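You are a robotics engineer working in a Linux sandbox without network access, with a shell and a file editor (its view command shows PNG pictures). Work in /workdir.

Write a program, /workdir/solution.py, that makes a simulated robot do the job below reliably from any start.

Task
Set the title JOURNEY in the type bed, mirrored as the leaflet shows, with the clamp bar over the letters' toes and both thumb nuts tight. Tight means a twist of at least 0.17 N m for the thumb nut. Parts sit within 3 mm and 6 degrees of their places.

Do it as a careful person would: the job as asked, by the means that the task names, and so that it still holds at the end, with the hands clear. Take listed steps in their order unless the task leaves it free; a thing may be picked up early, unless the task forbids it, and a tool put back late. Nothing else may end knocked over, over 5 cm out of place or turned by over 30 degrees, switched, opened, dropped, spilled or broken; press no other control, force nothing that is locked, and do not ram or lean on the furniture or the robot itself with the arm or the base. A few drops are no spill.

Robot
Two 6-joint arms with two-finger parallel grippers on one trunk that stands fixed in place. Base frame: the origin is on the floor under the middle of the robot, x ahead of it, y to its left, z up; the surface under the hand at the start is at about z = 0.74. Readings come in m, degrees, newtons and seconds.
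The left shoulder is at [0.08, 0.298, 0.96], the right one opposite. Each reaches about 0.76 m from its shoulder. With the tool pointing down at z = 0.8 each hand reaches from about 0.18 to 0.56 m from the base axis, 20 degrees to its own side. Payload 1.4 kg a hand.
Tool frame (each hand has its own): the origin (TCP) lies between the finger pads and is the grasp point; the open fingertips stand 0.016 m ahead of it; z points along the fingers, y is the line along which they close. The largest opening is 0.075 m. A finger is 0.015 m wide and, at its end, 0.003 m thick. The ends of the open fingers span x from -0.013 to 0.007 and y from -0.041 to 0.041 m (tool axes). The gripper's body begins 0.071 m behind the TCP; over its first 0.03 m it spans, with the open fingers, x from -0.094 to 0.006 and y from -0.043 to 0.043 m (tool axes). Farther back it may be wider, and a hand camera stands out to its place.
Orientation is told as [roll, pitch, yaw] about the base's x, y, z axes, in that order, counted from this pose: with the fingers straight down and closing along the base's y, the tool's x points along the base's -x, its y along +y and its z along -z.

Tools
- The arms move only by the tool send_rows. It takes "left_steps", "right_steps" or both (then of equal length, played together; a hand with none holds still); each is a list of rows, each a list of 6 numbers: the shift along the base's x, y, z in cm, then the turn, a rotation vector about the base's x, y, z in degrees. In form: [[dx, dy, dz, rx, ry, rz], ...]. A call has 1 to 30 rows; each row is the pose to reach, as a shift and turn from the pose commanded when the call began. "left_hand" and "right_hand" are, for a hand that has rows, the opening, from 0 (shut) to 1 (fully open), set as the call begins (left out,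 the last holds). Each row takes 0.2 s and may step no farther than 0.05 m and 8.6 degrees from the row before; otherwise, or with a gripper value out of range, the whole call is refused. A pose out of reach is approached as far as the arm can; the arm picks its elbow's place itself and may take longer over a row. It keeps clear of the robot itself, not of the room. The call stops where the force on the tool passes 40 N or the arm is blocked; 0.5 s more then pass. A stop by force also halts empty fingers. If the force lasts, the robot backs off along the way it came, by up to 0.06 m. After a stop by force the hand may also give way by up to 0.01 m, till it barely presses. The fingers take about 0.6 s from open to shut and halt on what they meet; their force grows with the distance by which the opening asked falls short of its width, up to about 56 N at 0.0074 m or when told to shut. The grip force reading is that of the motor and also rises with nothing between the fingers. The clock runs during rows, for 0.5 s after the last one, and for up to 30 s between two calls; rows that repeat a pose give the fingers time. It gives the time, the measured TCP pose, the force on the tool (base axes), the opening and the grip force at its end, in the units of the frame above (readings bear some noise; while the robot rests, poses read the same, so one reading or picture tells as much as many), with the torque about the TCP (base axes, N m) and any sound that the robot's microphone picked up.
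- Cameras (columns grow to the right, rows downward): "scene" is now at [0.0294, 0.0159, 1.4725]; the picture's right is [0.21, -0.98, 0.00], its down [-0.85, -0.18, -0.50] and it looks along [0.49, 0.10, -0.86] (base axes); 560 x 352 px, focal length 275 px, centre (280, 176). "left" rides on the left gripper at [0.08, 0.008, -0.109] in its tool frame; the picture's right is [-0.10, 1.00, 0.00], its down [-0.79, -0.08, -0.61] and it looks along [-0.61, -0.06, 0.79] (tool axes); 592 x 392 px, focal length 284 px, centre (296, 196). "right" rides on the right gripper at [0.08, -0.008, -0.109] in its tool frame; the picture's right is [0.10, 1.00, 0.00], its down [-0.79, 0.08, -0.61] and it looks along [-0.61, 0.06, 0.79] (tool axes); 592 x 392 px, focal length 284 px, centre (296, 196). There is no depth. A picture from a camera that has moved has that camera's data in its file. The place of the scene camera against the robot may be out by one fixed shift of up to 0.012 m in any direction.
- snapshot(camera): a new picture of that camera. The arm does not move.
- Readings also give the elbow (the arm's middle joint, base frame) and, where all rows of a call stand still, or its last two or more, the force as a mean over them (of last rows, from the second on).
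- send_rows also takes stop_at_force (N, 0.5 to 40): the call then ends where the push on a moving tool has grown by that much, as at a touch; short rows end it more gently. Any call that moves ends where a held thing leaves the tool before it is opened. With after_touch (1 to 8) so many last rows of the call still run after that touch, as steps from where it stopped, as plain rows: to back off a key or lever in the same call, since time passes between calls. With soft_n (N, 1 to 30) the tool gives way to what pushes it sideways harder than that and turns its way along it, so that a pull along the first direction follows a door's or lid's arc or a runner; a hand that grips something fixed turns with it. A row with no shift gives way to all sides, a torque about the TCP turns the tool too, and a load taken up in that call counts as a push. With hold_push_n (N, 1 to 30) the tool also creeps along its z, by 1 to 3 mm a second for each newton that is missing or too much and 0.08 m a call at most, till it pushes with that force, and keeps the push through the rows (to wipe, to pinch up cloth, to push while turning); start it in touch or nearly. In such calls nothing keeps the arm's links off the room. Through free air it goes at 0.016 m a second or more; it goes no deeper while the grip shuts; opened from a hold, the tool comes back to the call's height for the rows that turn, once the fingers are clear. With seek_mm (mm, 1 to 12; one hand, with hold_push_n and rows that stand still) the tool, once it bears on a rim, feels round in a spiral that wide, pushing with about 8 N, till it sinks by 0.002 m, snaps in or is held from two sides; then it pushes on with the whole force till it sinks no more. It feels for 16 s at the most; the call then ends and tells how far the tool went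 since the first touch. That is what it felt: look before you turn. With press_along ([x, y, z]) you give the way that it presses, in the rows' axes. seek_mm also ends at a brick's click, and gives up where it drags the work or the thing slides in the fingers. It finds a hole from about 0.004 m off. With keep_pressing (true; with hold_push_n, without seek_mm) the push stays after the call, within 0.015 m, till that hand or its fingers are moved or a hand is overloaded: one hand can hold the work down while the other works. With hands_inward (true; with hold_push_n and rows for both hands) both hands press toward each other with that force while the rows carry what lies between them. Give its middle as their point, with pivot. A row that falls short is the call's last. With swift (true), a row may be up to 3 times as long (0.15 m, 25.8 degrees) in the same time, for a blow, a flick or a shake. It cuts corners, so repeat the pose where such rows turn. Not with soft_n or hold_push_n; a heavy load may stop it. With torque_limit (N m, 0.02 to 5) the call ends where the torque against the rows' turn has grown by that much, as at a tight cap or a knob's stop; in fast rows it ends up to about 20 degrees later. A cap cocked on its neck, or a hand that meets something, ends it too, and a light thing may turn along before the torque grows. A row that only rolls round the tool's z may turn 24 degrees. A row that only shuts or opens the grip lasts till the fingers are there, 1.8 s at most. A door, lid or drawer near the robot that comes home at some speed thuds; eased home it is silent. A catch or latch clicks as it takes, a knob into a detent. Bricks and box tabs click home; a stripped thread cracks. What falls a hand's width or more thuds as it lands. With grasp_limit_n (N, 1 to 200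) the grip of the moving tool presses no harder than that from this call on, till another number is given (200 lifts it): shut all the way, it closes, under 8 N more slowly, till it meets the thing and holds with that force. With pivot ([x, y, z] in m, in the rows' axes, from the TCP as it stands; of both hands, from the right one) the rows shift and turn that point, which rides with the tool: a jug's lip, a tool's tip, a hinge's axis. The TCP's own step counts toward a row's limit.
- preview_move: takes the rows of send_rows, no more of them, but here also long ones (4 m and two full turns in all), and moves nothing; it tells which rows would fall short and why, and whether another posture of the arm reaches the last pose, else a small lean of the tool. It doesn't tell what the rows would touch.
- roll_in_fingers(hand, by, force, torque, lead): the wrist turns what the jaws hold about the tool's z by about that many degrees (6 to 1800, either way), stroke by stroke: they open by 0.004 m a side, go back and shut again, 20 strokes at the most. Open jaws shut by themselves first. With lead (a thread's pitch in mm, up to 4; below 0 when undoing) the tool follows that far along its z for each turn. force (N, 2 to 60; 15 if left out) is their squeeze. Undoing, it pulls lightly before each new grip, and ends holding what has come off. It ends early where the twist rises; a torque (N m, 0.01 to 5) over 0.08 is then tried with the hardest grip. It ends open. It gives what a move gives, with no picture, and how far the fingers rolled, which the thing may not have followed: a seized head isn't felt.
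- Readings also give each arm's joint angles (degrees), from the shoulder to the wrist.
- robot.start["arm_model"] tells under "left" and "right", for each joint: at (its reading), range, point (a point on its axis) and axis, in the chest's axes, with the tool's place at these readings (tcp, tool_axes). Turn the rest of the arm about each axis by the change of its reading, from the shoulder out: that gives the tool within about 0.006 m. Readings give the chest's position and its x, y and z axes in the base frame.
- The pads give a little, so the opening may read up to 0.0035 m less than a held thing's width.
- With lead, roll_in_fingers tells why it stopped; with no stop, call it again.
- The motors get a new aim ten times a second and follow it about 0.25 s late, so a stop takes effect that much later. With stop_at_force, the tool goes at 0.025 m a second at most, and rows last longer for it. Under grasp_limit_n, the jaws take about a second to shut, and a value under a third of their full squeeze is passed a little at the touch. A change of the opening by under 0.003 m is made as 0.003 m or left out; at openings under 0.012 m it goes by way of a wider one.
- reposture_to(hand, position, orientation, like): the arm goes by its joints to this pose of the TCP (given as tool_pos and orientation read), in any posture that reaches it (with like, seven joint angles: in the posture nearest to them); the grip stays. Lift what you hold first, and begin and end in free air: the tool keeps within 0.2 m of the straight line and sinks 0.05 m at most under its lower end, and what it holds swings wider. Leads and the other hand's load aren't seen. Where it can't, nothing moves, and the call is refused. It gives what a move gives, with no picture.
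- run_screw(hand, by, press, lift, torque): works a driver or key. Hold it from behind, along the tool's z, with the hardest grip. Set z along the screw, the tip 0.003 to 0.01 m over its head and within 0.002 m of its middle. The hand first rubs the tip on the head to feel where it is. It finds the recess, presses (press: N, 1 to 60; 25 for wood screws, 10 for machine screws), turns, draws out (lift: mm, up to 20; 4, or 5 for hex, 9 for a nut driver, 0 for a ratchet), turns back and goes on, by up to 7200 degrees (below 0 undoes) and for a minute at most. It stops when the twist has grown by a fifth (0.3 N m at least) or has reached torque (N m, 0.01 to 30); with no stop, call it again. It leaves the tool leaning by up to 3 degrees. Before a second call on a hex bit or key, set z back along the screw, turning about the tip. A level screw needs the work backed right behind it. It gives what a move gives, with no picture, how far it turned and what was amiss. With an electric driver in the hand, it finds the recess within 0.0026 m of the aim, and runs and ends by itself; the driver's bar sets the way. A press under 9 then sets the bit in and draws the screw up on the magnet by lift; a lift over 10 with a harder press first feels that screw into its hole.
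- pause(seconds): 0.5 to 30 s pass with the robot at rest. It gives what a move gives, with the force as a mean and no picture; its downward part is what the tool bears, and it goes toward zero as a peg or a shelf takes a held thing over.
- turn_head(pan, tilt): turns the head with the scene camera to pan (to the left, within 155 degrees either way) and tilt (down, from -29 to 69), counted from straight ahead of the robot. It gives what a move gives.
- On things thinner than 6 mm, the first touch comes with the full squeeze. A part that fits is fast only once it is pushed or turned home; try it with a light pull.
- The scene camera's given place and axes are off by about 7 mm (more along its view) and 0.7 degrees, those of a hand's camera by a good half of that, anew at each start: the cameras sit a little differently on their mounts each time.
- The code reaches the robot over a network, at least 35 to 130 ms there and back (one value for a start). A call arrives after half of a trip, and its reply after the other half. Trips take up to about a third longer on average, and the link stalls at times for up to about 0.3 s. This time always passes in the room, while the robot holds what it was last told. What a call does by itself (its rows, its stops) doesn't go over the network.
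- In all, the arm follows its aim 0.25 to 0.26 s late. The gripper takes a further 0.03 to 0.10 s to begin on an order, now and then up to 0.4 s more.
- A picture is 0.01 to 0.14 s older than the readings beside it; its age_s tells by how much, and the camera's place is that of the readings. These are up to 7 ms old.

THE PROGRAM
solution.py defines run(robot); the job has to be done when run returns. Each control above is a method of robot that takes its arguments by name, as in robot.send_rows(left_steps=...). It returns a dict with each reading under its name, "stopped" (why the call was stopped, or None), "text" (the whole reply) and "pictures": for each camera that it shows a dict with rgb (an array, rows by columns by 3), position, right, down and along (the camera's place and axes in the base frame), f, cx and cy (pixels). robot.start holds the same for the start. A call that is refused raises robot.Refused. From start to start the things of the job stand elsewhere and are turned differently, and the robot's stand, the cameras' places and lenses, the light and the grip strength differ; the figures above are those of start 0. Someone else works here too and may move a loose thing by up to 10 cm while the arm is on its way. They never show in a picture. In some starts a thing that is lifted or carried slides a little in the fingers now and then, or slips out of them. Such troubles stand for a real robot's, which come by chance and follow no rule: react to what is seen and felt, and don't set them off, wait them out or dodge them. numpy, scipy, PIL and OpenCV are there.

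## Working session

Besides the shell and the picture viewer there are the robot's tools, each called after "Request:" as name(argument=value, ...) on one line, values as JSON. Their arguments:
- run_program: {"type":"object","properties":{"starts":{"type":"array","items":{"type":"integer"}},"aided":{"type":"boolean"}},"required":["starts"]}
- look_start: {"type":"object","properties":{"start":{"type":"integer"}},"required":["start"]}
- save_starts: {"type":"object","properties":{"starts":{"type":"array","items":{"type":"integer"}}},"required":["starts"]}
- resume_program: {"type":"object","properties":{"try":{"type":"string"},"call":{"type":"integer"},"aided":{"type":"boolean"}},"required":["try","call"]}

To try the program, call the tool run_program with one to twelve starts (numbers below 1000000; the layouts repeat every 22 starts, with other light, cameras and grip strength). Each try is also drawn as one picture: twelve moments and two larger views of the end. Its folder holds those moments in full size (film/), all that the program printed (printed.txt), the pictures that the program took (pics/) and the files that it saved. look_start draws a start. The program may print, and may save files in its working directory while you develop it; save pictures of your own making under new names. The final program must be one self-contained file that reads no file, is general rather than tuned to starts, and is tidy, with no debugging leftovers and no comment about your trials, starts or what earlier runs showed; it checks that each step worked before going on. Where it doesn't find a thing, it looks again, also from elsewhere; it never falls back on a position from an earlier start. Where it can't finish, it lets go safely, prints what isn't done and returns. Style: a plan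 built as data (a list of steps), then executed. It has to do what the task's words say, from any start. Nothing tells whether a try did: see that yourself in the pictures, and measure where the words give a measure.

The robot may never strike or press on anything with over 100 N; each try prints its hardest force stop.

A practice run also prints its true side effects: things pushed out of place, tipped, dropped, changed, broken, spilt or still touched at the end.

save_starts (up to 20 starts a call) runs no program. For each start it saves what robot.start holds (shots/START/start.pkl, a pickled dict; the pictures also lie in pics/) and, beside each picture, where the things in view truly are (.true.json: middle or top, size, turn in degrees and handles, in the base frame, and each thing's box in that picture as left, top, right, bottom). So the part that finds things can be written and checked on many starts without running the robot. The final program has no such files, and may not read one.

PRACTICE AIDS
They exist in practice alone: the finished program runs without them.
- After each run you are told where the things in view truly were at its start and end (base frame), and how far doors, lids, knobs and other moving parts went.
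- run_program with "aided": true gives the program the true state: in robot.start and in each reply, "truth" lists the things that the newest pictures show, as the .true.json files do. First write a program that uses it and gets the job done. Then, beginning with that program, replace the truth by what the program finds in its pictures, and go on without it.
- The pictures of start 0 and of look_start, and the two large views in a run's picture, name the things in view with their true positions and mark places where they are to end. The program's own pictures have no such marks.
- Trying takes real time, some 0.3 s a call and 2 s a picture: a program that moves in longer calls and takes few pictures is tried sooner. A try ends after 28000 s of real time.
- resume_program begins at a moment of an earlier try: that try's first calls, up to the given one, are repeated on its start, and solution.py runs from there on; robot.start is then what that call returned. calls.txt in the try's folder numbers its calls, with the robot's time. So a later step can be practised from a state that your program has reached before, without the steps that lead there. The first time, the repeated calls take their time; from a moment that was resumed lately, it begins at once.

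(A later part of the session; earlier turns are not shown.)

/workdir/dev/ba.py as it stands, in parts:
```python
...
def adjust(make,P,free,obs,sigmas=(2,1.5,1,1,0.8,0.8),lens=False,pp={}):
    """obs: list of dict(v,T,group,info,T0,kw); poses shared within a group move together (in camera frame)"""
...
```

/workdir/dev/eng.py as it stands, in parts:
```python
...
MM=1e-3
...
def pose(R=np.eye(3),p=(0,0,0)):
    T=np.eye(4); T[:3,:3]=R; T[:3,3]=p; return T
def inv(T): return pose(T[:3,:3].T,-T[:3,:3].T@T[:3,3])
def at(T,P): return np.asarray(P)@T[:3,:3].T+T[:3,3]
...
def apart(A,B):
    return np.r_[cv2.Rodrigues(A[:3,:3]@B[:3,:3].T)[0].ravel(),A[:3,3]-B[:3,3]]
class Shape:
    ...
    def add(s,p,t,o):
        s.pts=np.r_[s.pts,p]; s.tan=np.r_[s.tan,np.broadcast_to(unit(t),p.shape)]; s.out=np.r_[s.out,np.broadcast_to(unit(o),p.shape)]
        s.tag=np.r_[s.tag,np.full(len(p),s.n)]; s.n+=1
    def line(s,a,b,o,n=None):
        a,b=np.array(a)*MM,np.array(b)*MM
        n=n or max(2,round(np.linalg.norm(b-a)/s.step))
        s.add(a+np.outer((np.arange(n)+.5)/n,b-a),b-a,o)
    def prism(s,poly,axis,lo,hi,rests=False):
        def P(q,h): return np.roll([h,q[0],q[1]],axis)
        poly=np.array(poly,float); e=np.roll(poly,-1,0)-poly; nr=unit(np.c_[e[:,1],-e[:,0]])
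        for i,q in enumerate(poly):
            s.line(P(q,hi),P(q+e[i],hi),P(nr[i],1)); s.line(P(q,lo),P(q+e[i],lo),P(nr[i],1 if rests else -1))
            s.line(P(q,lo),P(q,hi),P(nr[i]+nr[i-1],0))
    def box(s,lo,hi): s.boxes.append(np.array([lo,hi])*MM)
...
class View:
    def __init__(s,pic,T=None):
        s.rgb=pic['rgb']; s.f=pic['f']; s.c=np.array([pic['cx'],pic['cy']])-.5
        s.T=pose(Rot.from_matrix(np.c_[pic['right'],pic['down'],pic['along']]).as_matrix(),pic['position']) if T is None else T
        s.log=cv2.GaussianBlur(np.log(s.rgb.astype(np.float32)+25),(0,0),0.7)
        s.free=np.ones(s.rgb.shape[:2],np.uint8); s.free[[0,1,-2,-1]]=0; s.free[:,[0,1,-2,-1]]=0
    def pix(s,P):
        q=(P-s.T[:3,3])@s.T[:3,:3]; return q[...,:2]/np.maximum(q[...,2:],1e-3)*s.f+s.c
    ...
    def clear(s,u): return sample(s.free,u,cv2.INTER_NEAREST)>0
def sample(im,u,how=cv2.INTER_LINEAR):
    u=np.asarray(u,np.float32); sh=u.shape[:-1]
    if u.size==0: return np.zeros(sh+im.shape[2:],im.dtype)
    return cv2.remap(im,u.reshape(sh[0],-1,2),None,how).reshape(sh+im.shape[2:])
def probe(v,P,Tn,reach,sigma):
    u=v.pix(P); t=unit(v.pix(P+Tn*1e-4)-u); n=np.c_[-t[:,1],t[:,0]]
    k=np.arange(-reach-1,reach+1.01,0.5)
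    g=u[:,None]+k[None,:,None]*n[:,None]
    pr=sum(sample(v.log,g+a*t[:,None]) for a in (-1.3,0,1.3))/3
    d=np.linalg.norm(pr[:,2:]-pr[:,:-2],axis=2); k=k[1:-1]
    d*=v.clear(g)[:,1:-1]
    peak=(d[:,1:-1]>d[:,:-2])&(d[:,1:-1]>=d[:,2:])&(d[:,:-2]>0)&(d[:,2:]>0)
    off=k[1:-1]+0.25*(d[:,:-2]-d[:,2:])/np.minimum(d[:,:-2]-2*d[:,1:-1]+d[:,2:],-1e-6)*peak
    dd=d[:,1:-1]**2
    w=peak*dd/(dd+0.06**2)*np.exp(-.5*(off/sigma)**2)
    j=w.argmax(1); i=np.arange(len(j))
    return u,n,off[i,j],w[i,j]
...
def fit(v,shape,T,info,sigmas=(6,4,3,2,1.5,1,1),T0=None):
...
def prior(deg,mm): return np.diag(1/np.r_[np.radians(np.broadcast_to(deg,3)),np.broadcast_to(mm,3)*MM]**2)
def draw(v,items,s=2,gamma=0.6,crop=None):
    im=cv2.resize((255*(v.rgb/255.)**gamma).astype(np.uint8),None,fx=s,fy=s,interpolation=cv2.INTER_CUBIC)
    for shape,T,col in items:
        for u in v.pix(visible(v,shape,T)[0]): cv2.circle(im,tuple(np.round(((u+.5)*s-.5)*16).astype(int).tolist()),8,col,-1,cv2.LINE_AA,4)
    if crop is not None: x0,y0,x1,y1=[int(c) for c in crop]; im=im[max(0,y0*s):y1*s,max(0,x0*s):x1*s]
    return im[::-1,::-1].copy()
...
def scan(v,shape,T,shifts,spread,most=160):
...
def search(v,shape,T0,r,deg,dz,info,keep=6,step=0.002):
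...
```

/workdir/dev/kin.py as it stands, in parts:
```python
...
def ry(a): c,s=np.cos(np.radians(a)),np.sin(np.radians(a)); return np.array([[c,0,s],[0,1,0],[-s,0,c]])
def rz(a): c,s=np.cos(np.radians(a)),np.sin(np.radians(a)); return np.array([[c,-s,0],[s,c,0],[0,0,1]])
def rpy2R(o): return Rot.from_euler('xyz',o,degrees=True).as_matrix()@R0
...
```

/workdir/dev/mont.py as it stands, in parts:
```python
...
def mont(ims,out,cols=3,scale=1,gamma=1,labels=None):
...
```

View /tmp/a.png

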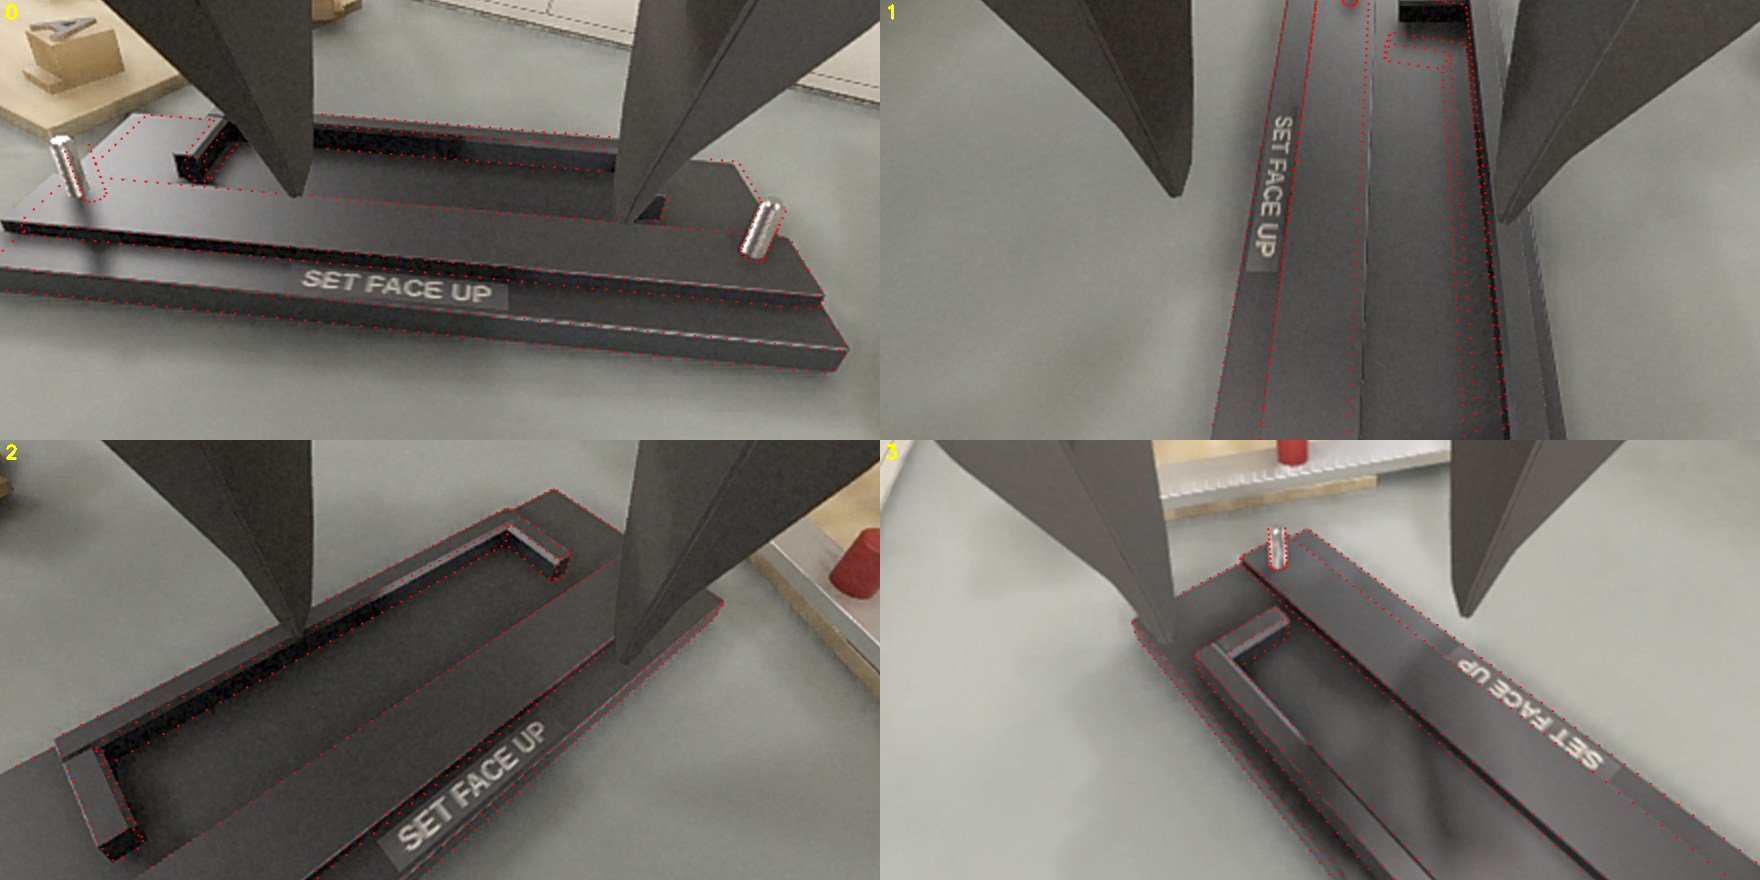

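```bash
cd /workdir; python3 - <<'E'
import re
s=open('dev/eng.py').read()
s=s.replace("s.log=cv2.GaussianBlur(np.log(s.rgb.astype(np.float32)+25),(0,0),0.7)","s.lin=cv2.GaussianBlur(s.rgb.astype(np.float32)+25,(0,0),0.7); s.log=np.log(s.lin)")
s=s.replace("sum(sample(v.log,g+a*t[:,None])","sum(sample(v.lin,g+a*t[:,None])")
s=s.replace("dd=d[:,1:-1]**2","dd=(d[:,1:-1]/np.maximum(pr[:,2:-2].mean(2),1))**2")
open('dev/eng.py','w').write(s)
E
cat > /tmp/f.py <<'E'
import sys; sys.path.insert(0,'dev')
from ba import *; from mont import *
from scipy.optimize import least_squares
def toolT(r,side): return pose(rpy2R(r[side+'_orientation']),r[side+'_tool_pos'])
D=[]
for d in ['005_start0','007_start7','007_start29','007_start9']:
    for l in pickle.load(open(f'runs/{d}/log.pkl','rb')):
        if l[0]=='fing': D.append((d,l[1],l[2],l[3]))
M={}
for s in ('left','right'):
    Ts=[inv(toolT(r,s))@View(p).T for d,sd,p,r in D if sd==s]
    M[s]=pose(Rot.from_matrix([T[:3,:3] for T in Ts]).mean().as_matrix(),np.mean([T[:3,3] for T in Ts],0)); print(s);print(M[s], np.std([T[:3,3] for T in Ts],0))
d,s,p,r=[x for x in D if x[0]=='007_start7' and x[1]=='left'][1]
v=View(p,M['left']); g=r['left_finger_gap']/2
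U=lambda X,Y:np.array([592-(110+X/2)-.5,392-(40+(Y-600)/2)-.5])
def res(x):
    return np.r_[v.pix(np.array([0.006,-g,0.016])+x)-U(484,980),v.pix(np.array([0.006,g,0.016])+x)-U(281,994),x*100]
o=least_squares(res,np.zeros(3)); print(o.x,o.fun); e=v.T[:3,3]-o.x
for X,Y in [(597,702),(723,700),(700,755),(532,918),(489,979),(42,722),(80,800),(232,932),(273,996),(184,720),(17,680),(460,695),(474,625)]:
    ray=v.ray(U(X,Y)); P=e+ray*(0.006-e[0])/ray[0]; print('front',X,Y,np.round([P[1]*1000,(abs(P[1])-g)*1000,P[2]*1000],1))
for X,Y,k in [(473,945,-1),(472,800,-1),(476,632,-1),(282,958,1),(252,715,1)]:
    ray=v.ray(U(X,Y)); P=e+ray*(k*g-e[1])/ray[1]; print('inner',X,Y,np.round(P*1000,1))
pickle.dump((D,M),open('/tmp/fing.pkl','wb'))
E
python3 /tmp/f.py
```

```text
left
[[-0.0983 -0.7873 -0.6086  0.0795]
 [ 0.9952 -0.0779 -0.06    0.008 ]
 [-0.0001 -0.6116  0.7912 -0.1089]
 [ 0.      0.      0.      1.    ]] [0.0008 0.0009 0.0001]
right
[[ 0.0965 -0.7869 -0.6095  0.08  ]
 [ 0.9953  0.0762  0.0593 -0.0079]
 [-0.0003 -0.6124  0.7906 -0.1096]
 [ 0.      0.      0.      1.    ]] [0.0001 0.0001 0.0001]
[ 0.0033 -0.0017 -0.0032] [ 0.1407  0.8781 -0.1278 -0.857   0.3263 -0.1728 -0.3183]
front 597 702 [-29.6   4.6 -59.6]
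front 723 700 [-48.9  23.9 -58.7]
front 700 755 [-50.1  25.1 -48.9]
front 532 918 [-31.8   6.8  -7.9]
front 489 979 [-26.4   1.4  16.6]
front 42 722 [ 46.9  21.9 -61.4]
front 80 800 [ 47.4  22.4 -47.9]
front 232 932 [ 31.6   6.6 -11.4]
front 273 996 [27.   2.  15.8]
front 184 720 [ 28.6   3.6 -60.4]
front 17 680 [ 47.3  22.3 -67.3]
front 460 695 [ -9.4 -15.6 -61.9]
front 474 625 [-10.  -15.  -71.4]
inner 473 945 [ -5.5 -25.   18.1]
inner 472 800 [-27.5 -25.  -12.5]
inner 476 632 [-45.1 -25.  -44.9]
inner 282 958 [-6.  25.  17.6]
inner 252 715 [-35.4  25.  -34. ]
```

```bash
cd /workdir; cat > /tmp/f2.py <<'E'
import sys; sys.path.insert(0,'dev')
from ba import *; from mont import *
D,M=pickle.load(open('/tmp/fing.pkl','rb'))
def toolT(r,side): return pose(rpy2R(r[side+'_orientation']),r[side+'_tool_pos'])
for d,s,p,r in D[::4]: print(d,s,(inv(toolT(r,s))@View(p).T)[:3,3])
F0=dict(t0=1.8,t1=6.7,z1=-9.5,t2=20,zt=16,xb=-6,zb=16,x1=-35,dg=0)
def make(t0,t1,z1,t2,zt,xb,zb,x1,dg,gap):
    s=Shape(2e-3)
    for k in (-1,1):
        g=gap/2+dg
        s.line((6,k*(g+t0),zt),(6,k*(g+t1),z1),(0,k,0),12); s.line((6,k*(g+t1),z1),(6,k*(g+t2),-40),(0,k,0),12)
        s.line((6,k*(g+0.3),zt),(6,k*(g+t0-0.3),zt),(0,0,1),2)
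        if gap>45:
            s.line((6,k*g,zt),(xb,k*g,zb),(0,0,1),8); s.line((xb,k*g,zb),(x1,k*g,-20),(-1,0,0),16)
    return s
obs=[]; sh=make(**F0,gap=75); first={}
for d,s,p,r in D:
    v=View(p,M[s]); gap=r[s+'_finger_gap']*1000
    if (d,s) not in first:
        G=np.array([(x,y,z) for x in np.arange(-10,11,1.) for y in np.arange(-8,9,1.) for z in np.arange(-10,11,1.)])*MM
        sc=scan(v,sh,np.eye(4),G,3); T,q=fit(v,sh,pose(p=G[sc.argmax()]),prior(0.5,5),(3,2,2,1.5,1,1),np.eye(4)); first[d,s]=T; print(d,s,q,T[:3,3]*1000)
    if d=='005_start0' : continue
    obs.append(dict(v=v,T=first[d,s],T0=np.eye(4),group=(d,s),info=prior(0.4,4),kw=dict(gap=round(gap,1))))
P=adjust(make,F0,[k for k in F0 if k!='zt'],obs,(2,2,1.5,1.5,1,1,1,0.8,0.8))
for o in obs[::4]: d=apart(o['T'],np.eye(4)); print(o['group'],np.degrees(d[:3]),d[3:]*1000)
mont([draw(o['v'],[(make(**P,**o['kw']),o['T'],(255,0,0))],3,crop=(150,130,440,290)) for o in (obs[0],obs[1],obs[6],obs[12])],'/tmp/a.png',cols=2)
E
python3 /tmp/f2.py
```

```text
005_start0 left [ 0.0809  0.0086 -0.109 ]
007_start7 left [ 0.0789  0.0078 -0.1088]
007_start7 right [ 0.0802 -0.0081 -0.1095]
007_start29 left [ 0.0797  0.0088 -0.1089]
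007_start29 right [ 0.0799 -0.0079 -0.1097]
007_start9 left [ 0.0787  0.0068 -0.1092]
007_start9 right [ 0.0799 -0.0079 -0.11  ]
005_start0 left 0.5605992551845455 [-1.863  -7.118  -1.4244]
007_start7 left 0.8813273457644173 [ 2.8282 -1.8708 -0.6509]
007_start7 right 0.8840393780349141 [-1.8956  2.0601 -2.5471]
007_start29 left 0.8860828915216169 [ 2.1095  3.1985 -0.2396]
007_start29 right 0.898270178251616 [-0.4751 -1.2677 -0.9726]
007_start9 left 0.8665625551744515 [0.8704 1.44   2.9505]
007_start9 right 0.8638764690768597 [ 0.499   4.9199 -2.3246]
rms 0.5074813589451929 1783 lens % (f,k1) [0. 0.]
{'t0': 2.31, 't1': 6.86, 'z1': -11.13, 't2': 18.52, 'xb': -6.6, 'zb': 18.0, 'x1': -34.47, 'dg': -0.35}
sd {'t0': 0.04, 't1': 0.06, 'z1': 0.18, 't2': 0.11, 'xb': 0.17, 'zb': 0.21, 'x1': 0.24, 'dg': 0.04}
('007_start7', 'left') [-0.2637 -0.7834  0.4429] [ 3.9731 -1.6121 -3.0007]
('007_start7', 'right') [-0.32  -0.654 -0.085] [-0.6482  1.8173 -4.906 ]
('007_start29', 'left') [-0.1363 -0.6296  0.4689] [ 3.2288  3.3823 -2.5379]
('007_start29', 'right') [ 0.0764 -1.1185  0.1588] [ 0.7099 -1.2802 -3.3417]
('007_start9', 'left') [-0.1043 -0.8956  0.0561] [2.0762 1.5208 0.4702]
('007_start9', 'right') [-0.2955 -1.6909  0.1232] [ 1.6829  4.7276 -4.855 ]
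```

View /tmp/a.png

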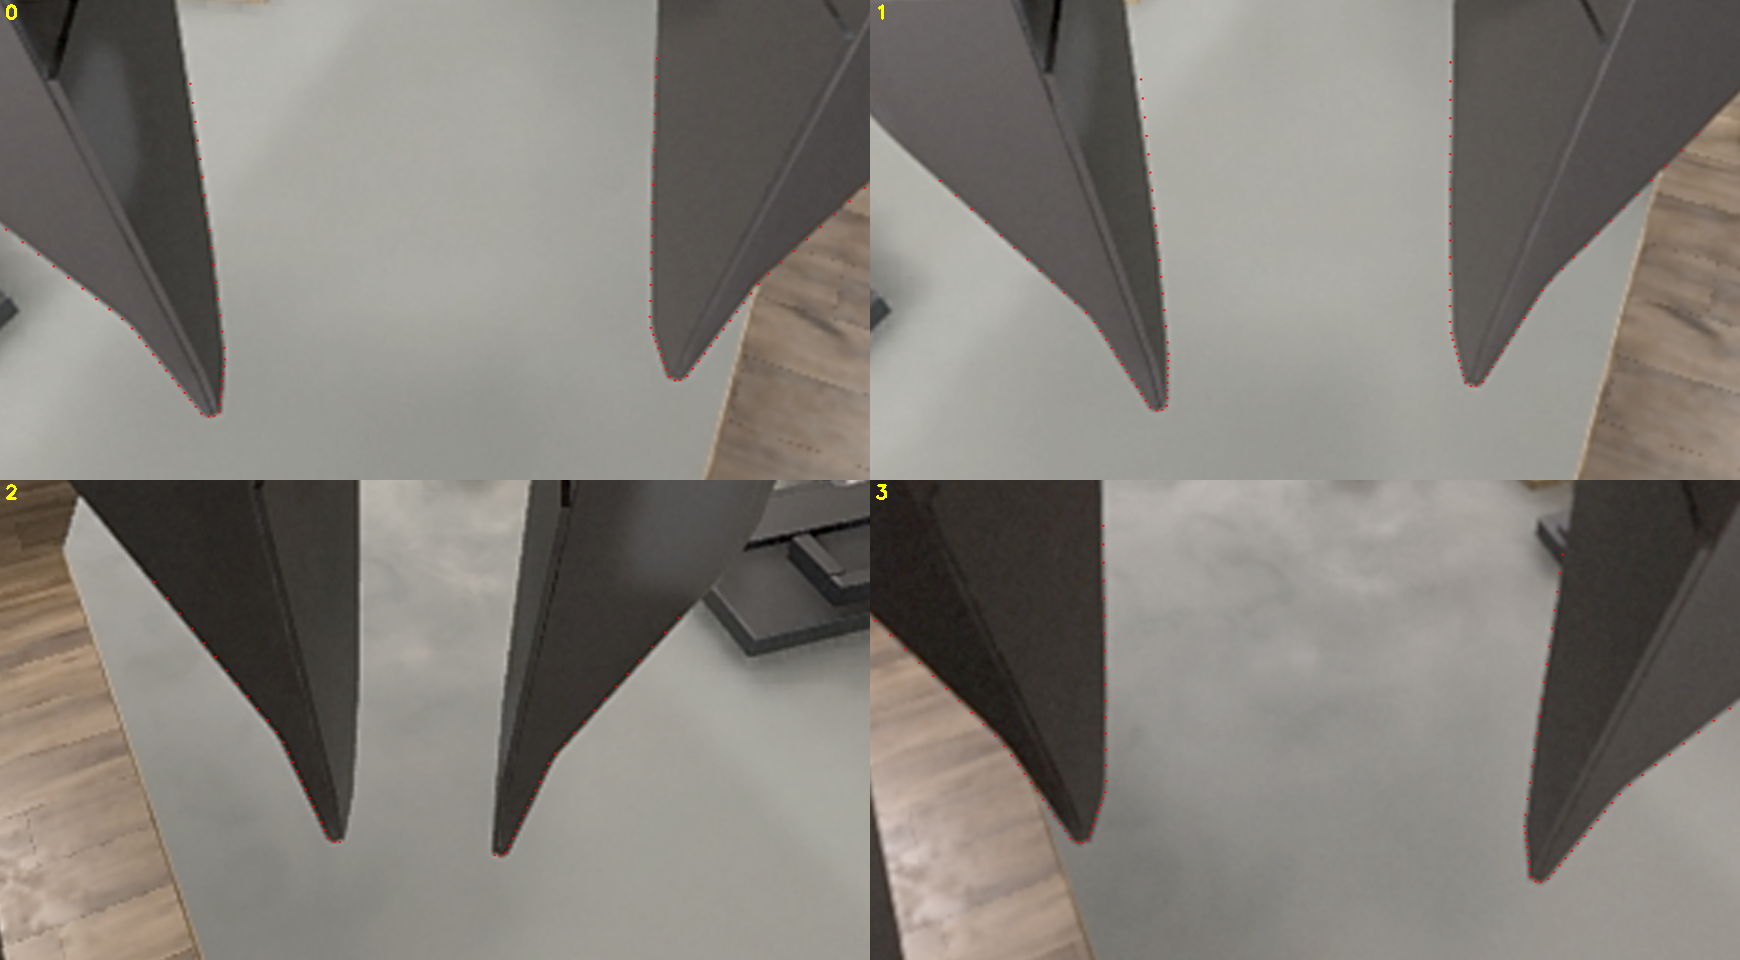

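```bash
cd /workdir; cat > /tmp/f2.py <<'E'
import sys; sys.path.insert(0,'dev')
from ba import *; from mont import *
D,M=pickle.load(open('/tmp/fing.pkl','rb'))
def toolT(r,side): return pose(rpy2R(r[side+'_orientation']),r[side+'_tool_pos'])
S=[pickle.load(open(f'shots/{s}/start.pkl','rb')) for s in range(24)]
for s in ('left','right'):
    Ts=[inv(toolT(r,s))@View(r['pictures'][s]).T for r in S]
    M[s]=pose(Rot.from_matrix([T[:3,:3] for T in Ts]).mean().as_matrix(),np.mean([T[:3,3] for T in Ts],0))
    print(M[s][:3],np.std([apart(T,M[s]) for T in Ts],0),Rot.from_matrix(M[s][:3,:3]).as_euler('ZYX',degrees=True))
for d,s,p,r in D[4:12]: print(d,s,(inv(toolT(r,s))@View(p).T)[:3,3])
F0=dict(t0=2.3,t1=6.8,z1=-11,t2=18.5,zt=16,xb=-6.5,zb=17,x1=-34.5,dg=0,yb=0,y1=0.5,xa=6,xc=6,ax=0,az=0)
def make(t0,t1,z1,t2,zt,xb,zb,x1,dg,yb,y1,xa,xc,ax,az,gap):
    s=Shape(2e-3)
    for k in (-1,1):
        g=gap/2+dg
        l=lambda a,b,o,n: s.line(np.add(a,(k*ax,0,k*az)),np.add(b,(k*ax,0,k*az)),o,n)
        l((6,k*(g+t0),zt),(xa,k*(g+t1),z1),(0,k,0),12); l((xa,k*(g+t1),z1),(xc,k*(g+t2),-40),(0,k,0),12)
        l((6,k*(g+0.6),zt),(6,k*(g+t0-0.6),zt),(0,0,1),2)
        if gap>45:
            l((6,k*g,zt),(xb,k*(g+yb),zb),(0,0,1),8); l((xb,k*(g+yb),zb),(x1,k*(g+y1),-20),(-1,0,0),16)
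    return s
obs=[]; sh=make(**F0,gap=75); first={}
G=np.array([(x,y,z) for x in np.arange(-10,11,1.) for y in np.arange(-8,9,1.) for z in np.arange(-10,11,1.)])*MM
D=[x for x in D if x[0]!='005_start0']+[(str(i),s,r['pictures'][s],r) for i,r in enumerate(S) for s in ('left','right')]
for d,s,p,r in D:
    v=View(p,M[s]); gap=r[s+'_finger_gap']*1000
    if (d,s) not in first:
        sc=scan(v,sh,np.eye(4),G,3); T,q=fit(v,sh,pose(p=G[sc.argmax()]),prior(0.5,5),(3,2,2,1.5,1,1),np.eye(4)); first[d,s]=T
        if q<0.7: print('skip',d,s,q); continue
    obs.append(dict(v=v,T=first[d,s],T0=np.eye(4),group=(d,s),info=prior(0.25,3),kw=dict(gap=round(gap*2)/2)))
P=adjust(make,F0,[k for k in F0 if k!='zt'],obs,(2,2,1.5,1.5,1,1,1,0.8,0.8))
for s in ('left','right'):
    E=np.array([apart(T,np.eye(4)) for g,T in {o['group']:o['T'] for o in obs}.items() if g[1]==s])*np.r_[[57.3]*3,[1000]*3]
    print(s,len(E),E.mean(0),E.std(0))
pickle.dump(M,open('/tmp/M.pkl','wb'))
E
python3 /tmp/f2.py
```

```text
[[-0.0977 -0.7868 -0.6094  0.0803]
 [ 0.9952 -0.0775 -0.0596  0.0076]
 [-0.0004 -0.6123  0.7906 -0.109 ]] [0.001  0.0013 0.0008 0.0006 0.0009 0.0002] [ 95.6095   0.0212 -37.7555]
[[ 0.0973 -0.7869 -0.6093  0.08  ]
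 [ 0.9953  0.0767  0.0599 -0.0079]
 [-0.0004 -0.6123  0.7906 -0.1096]] [0.0008 0.0013 0.0007 0.0002 0.0002 0.0001] [ 84.4158   0.0227 -37.7547]
007_start7 left [ 0.0789  0.0078 -0.1088]
007_start7 left [ 0.0787  0.0077 -0.1091]
007_start7 left [ 0.0789  0.0076 -0.109 ]
007_start7 left [ 0.0789  0.0075 -0.109 ]
007_start7 right [ 0.0802 -0.0081 -0.1095]
007_start7 right [ 0.0801 -0.0078 -0.1096]
007_start7 right [ 0.08   -0.0078 -0.1097]
007_start7 right [ 0.0798 -0.0079 -0.1095]
rms 0.32603545991140764 6430 lens % (f,k1) [0. 0.]
{'t0': 2.75, 't1': 6.79, 'z1': -12.18, 't2': 18.12, 'xb': -7.13, 'zb': 15.95, 'x1': -36.47, 'dg': -0.44, 'yb': 0.15, 'y1': 1.11, 'xa': 7.27, 'xc': 7.59, 'ax': 0.06, 'az': -0.07}
sd {'t0': 0.03, 't1': 0.06, 'z1': 0.19, 't2': 0.13, 'xb': 0.17, 'zb': 0.23, 'x1': 0.33, 'dg': 0.04, 'yb': 0.07, 'y1': 0.07, 'xa': 0.11, 'xc': 0.12, 'ax': 0.05, 'az': 0.09}
left 27 [ 0.0221 -0.0155  0.0963  0.8894  1.0619 -1.615 ] [0.1782 0.1963 0.1728 3.6357 2.1121 3.3823]
right 27 [-0.1618  0.0216 -0.0364  0.4521 -0.1736 -3.203 ] [0.1904 0.2647 0.1544 3.2775 3.0889 4.4343]
```

```bash
cd /workdir; cat > /tmp/l.py <<'E'
import sys; sys.path.insert(0,'dev')
from ba import *; from mont import *
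L=pickle.load(open('runs/005_start0/log.pkl','rb'))
TR=dict(O=((.305,.268,.740),107,22),N=((.341,.376,.740),146,22),U=((.511,.282,.748),-59,20),R=((.556,.197,.748),49,20),E=((.55,.334,.748),-140,18),Y=((.589,.26,.748),14,24),A=((.433,.23,.748),-96,24),S=((.497,.35,.748),-87,18))
L0=dict(d=13,toe=6,th=5,h=20,dw=0)
def make(d,toe,th,h,dw,w):
    s=Shape(2e-3); w=w+dw
    s.prism([(-d-toe,0),(d,0),(d,h),(-d,h),(-d,th),(-d-toe,th)],0,-w/2,w/2); s.box((-w/2,-d,0),(w/2,d,h)); s.box((-w/2,-d-toe,0),(w/2,-d,th))
    return s
obs=[]
for i,l in enumerate(L):
    if l[0]!='let': continue
    v=View(l[2]); v.free&=1-np.load(f'/tmp/mask_{l[1]}.npy')
    for n,(p,yaw,w) in TR.items():
        T0=pose(ry(-2.8)@rz(yaw),np.array(p)+rz(yaw)@[0,0.003,0]+[0.008,0.002,-0.002]); c=at(T0,[0,0,.01])
        u=v.pix(c)
        if np.linalg.norm(c-v.T[:3,3])>0.19 or not v.clear(u+np.array([[0,0],[25,0],[-25,0],[0,25],[0,-20]])).all(): continue
        T,sc=search(v,make(**L0,w=w),T0,0.016,(0,),(-0.008,-0.004,0,0.004,0.008),prior(2,10),step=0.001)
        d=apart(T,T0); print(i,n,round(sc,2),np.degrees(d[:3]),d[3:]*1000)
        if sc>0.42: obs.append(dict(v=v,T=T,T0=T0,group=(i,n),info=prior(2,10),kw=dict(w=w),sc=sc))
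P=adjust(make,L0,['toe','th','h','dw'],obs)
pickle.dump([(o['group'],o['T'],o['sc']) for o in obs],open('/tmp/letfits.pkl','wb'))
ims=[]
for o in obs:
    u=o['v'].pix(at(o['T'],[0,0,.01])); ims.append(draw(o['v'],[(make(**P,**o['kw']),o['T'],(255,0,0))],2,1,crop=(u[0]-45,u[1]-45,u[0]+45,u[1]+45)))
mont(ims,'/tmp/a.png',cols=9,labels=[f"{o['group'][0]}{o['group'][1]}" for o in obs])
E
python3 /tmp/l.py | tail -45
```

```text
41 O 0.76 [1.4452 1.3727 1.049 ] [-4.8876  3.7087  0.9056]
46 N 0.67 [-0.8123  1.4603  1.4084] [-0.5285  3.166   1.2072]
48 O 0.69 [-0.4752  0.6607  0.7016] [-6.2673  2.8855 -0.9267]
48 A 0.65 [0.6327 0.4595 0.995 ] [-6.845   3.8349  5.7629]
49 N 0.65 [ 0.2359 -0.4302  0.912 ] [-4.9743  6.5971 -2.3129]
53 A 0.68 [0.8487 0.1549 0.3596] [-5.905   0.3951  1.3982]
54 A 0.74 [-0.5185  0.6387  0.9502] [-5.536 -0.107  8.24 ]
55 O 0.7 [2.0724 1.0729 0.0449] [-1.9067 -2.9411  1.6415]
55 U 0.53 [0.3705 1.773  0.2767] [-3.8924 -2.5375  3.9879]
55 A 0.6 [ 1.3105  0.7922 -0.0055] [-3.2065 -2.9069  2.9923]
56 A 0.52 [-1.0103  0.6841  0.1554] [-6.3777  1.677   2.8028]
57 U 0.61 [1.8038 0.5422 1.1036] [-3.5595  4.3908 -0.9594]
57 A 0.77 [1.9392 0.7023 0.4819] [-2.4131  4.0912 -1.9064]
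58 A 0.58 [0.5654 1.4525 0.3584] [-1.7991  2.6668  4.575 ]
59 E 0.62 [-0.9208 -0.4968  0.2665] [-1.3244 -2.559   0.3466]
59 S 0.66 [ 2.0097 -0.976   2.0614] [-3.5846 -0.3059  4.1647]
60 U 0.66 [ 0.5626 -0.2272  1.8334] [-6.669   2.6972  5.221 ]
60 R 0.64 [0.6341 0.4126 0.6827] [-3.9258  4.7497  3.9663]
61 U 0.7 [0.0033 0.4148 1.0583] [-5.4037 -2.6373  7.2372]
61 R 0.69 [0.1073 1.5781 0.762 ] [ 1.1456 -1.565   5.5813]
62 Y 0.68 [1.759  1.7739 1.6371] [-1.5897 -4.9281  1.9185]
62 A 0.62 [0.6551 0.298  1.018 ] [-1.7714 -4.9761  0.2446]
63 R 0.74 [-0.6036  1.2632  0.98  ] [-4.856   1.2866  2.8417]
rms 0.3689556334451273 2111 lens % (f,k1) [0. 0.]
{'toe': 5.98, 'th': 5.0, 'h': 21.14, 'dw': 0.05}
sd {'toe': 0.03, 'th': 10.0, 'h': 0.05, 'dw': 0.04}
```

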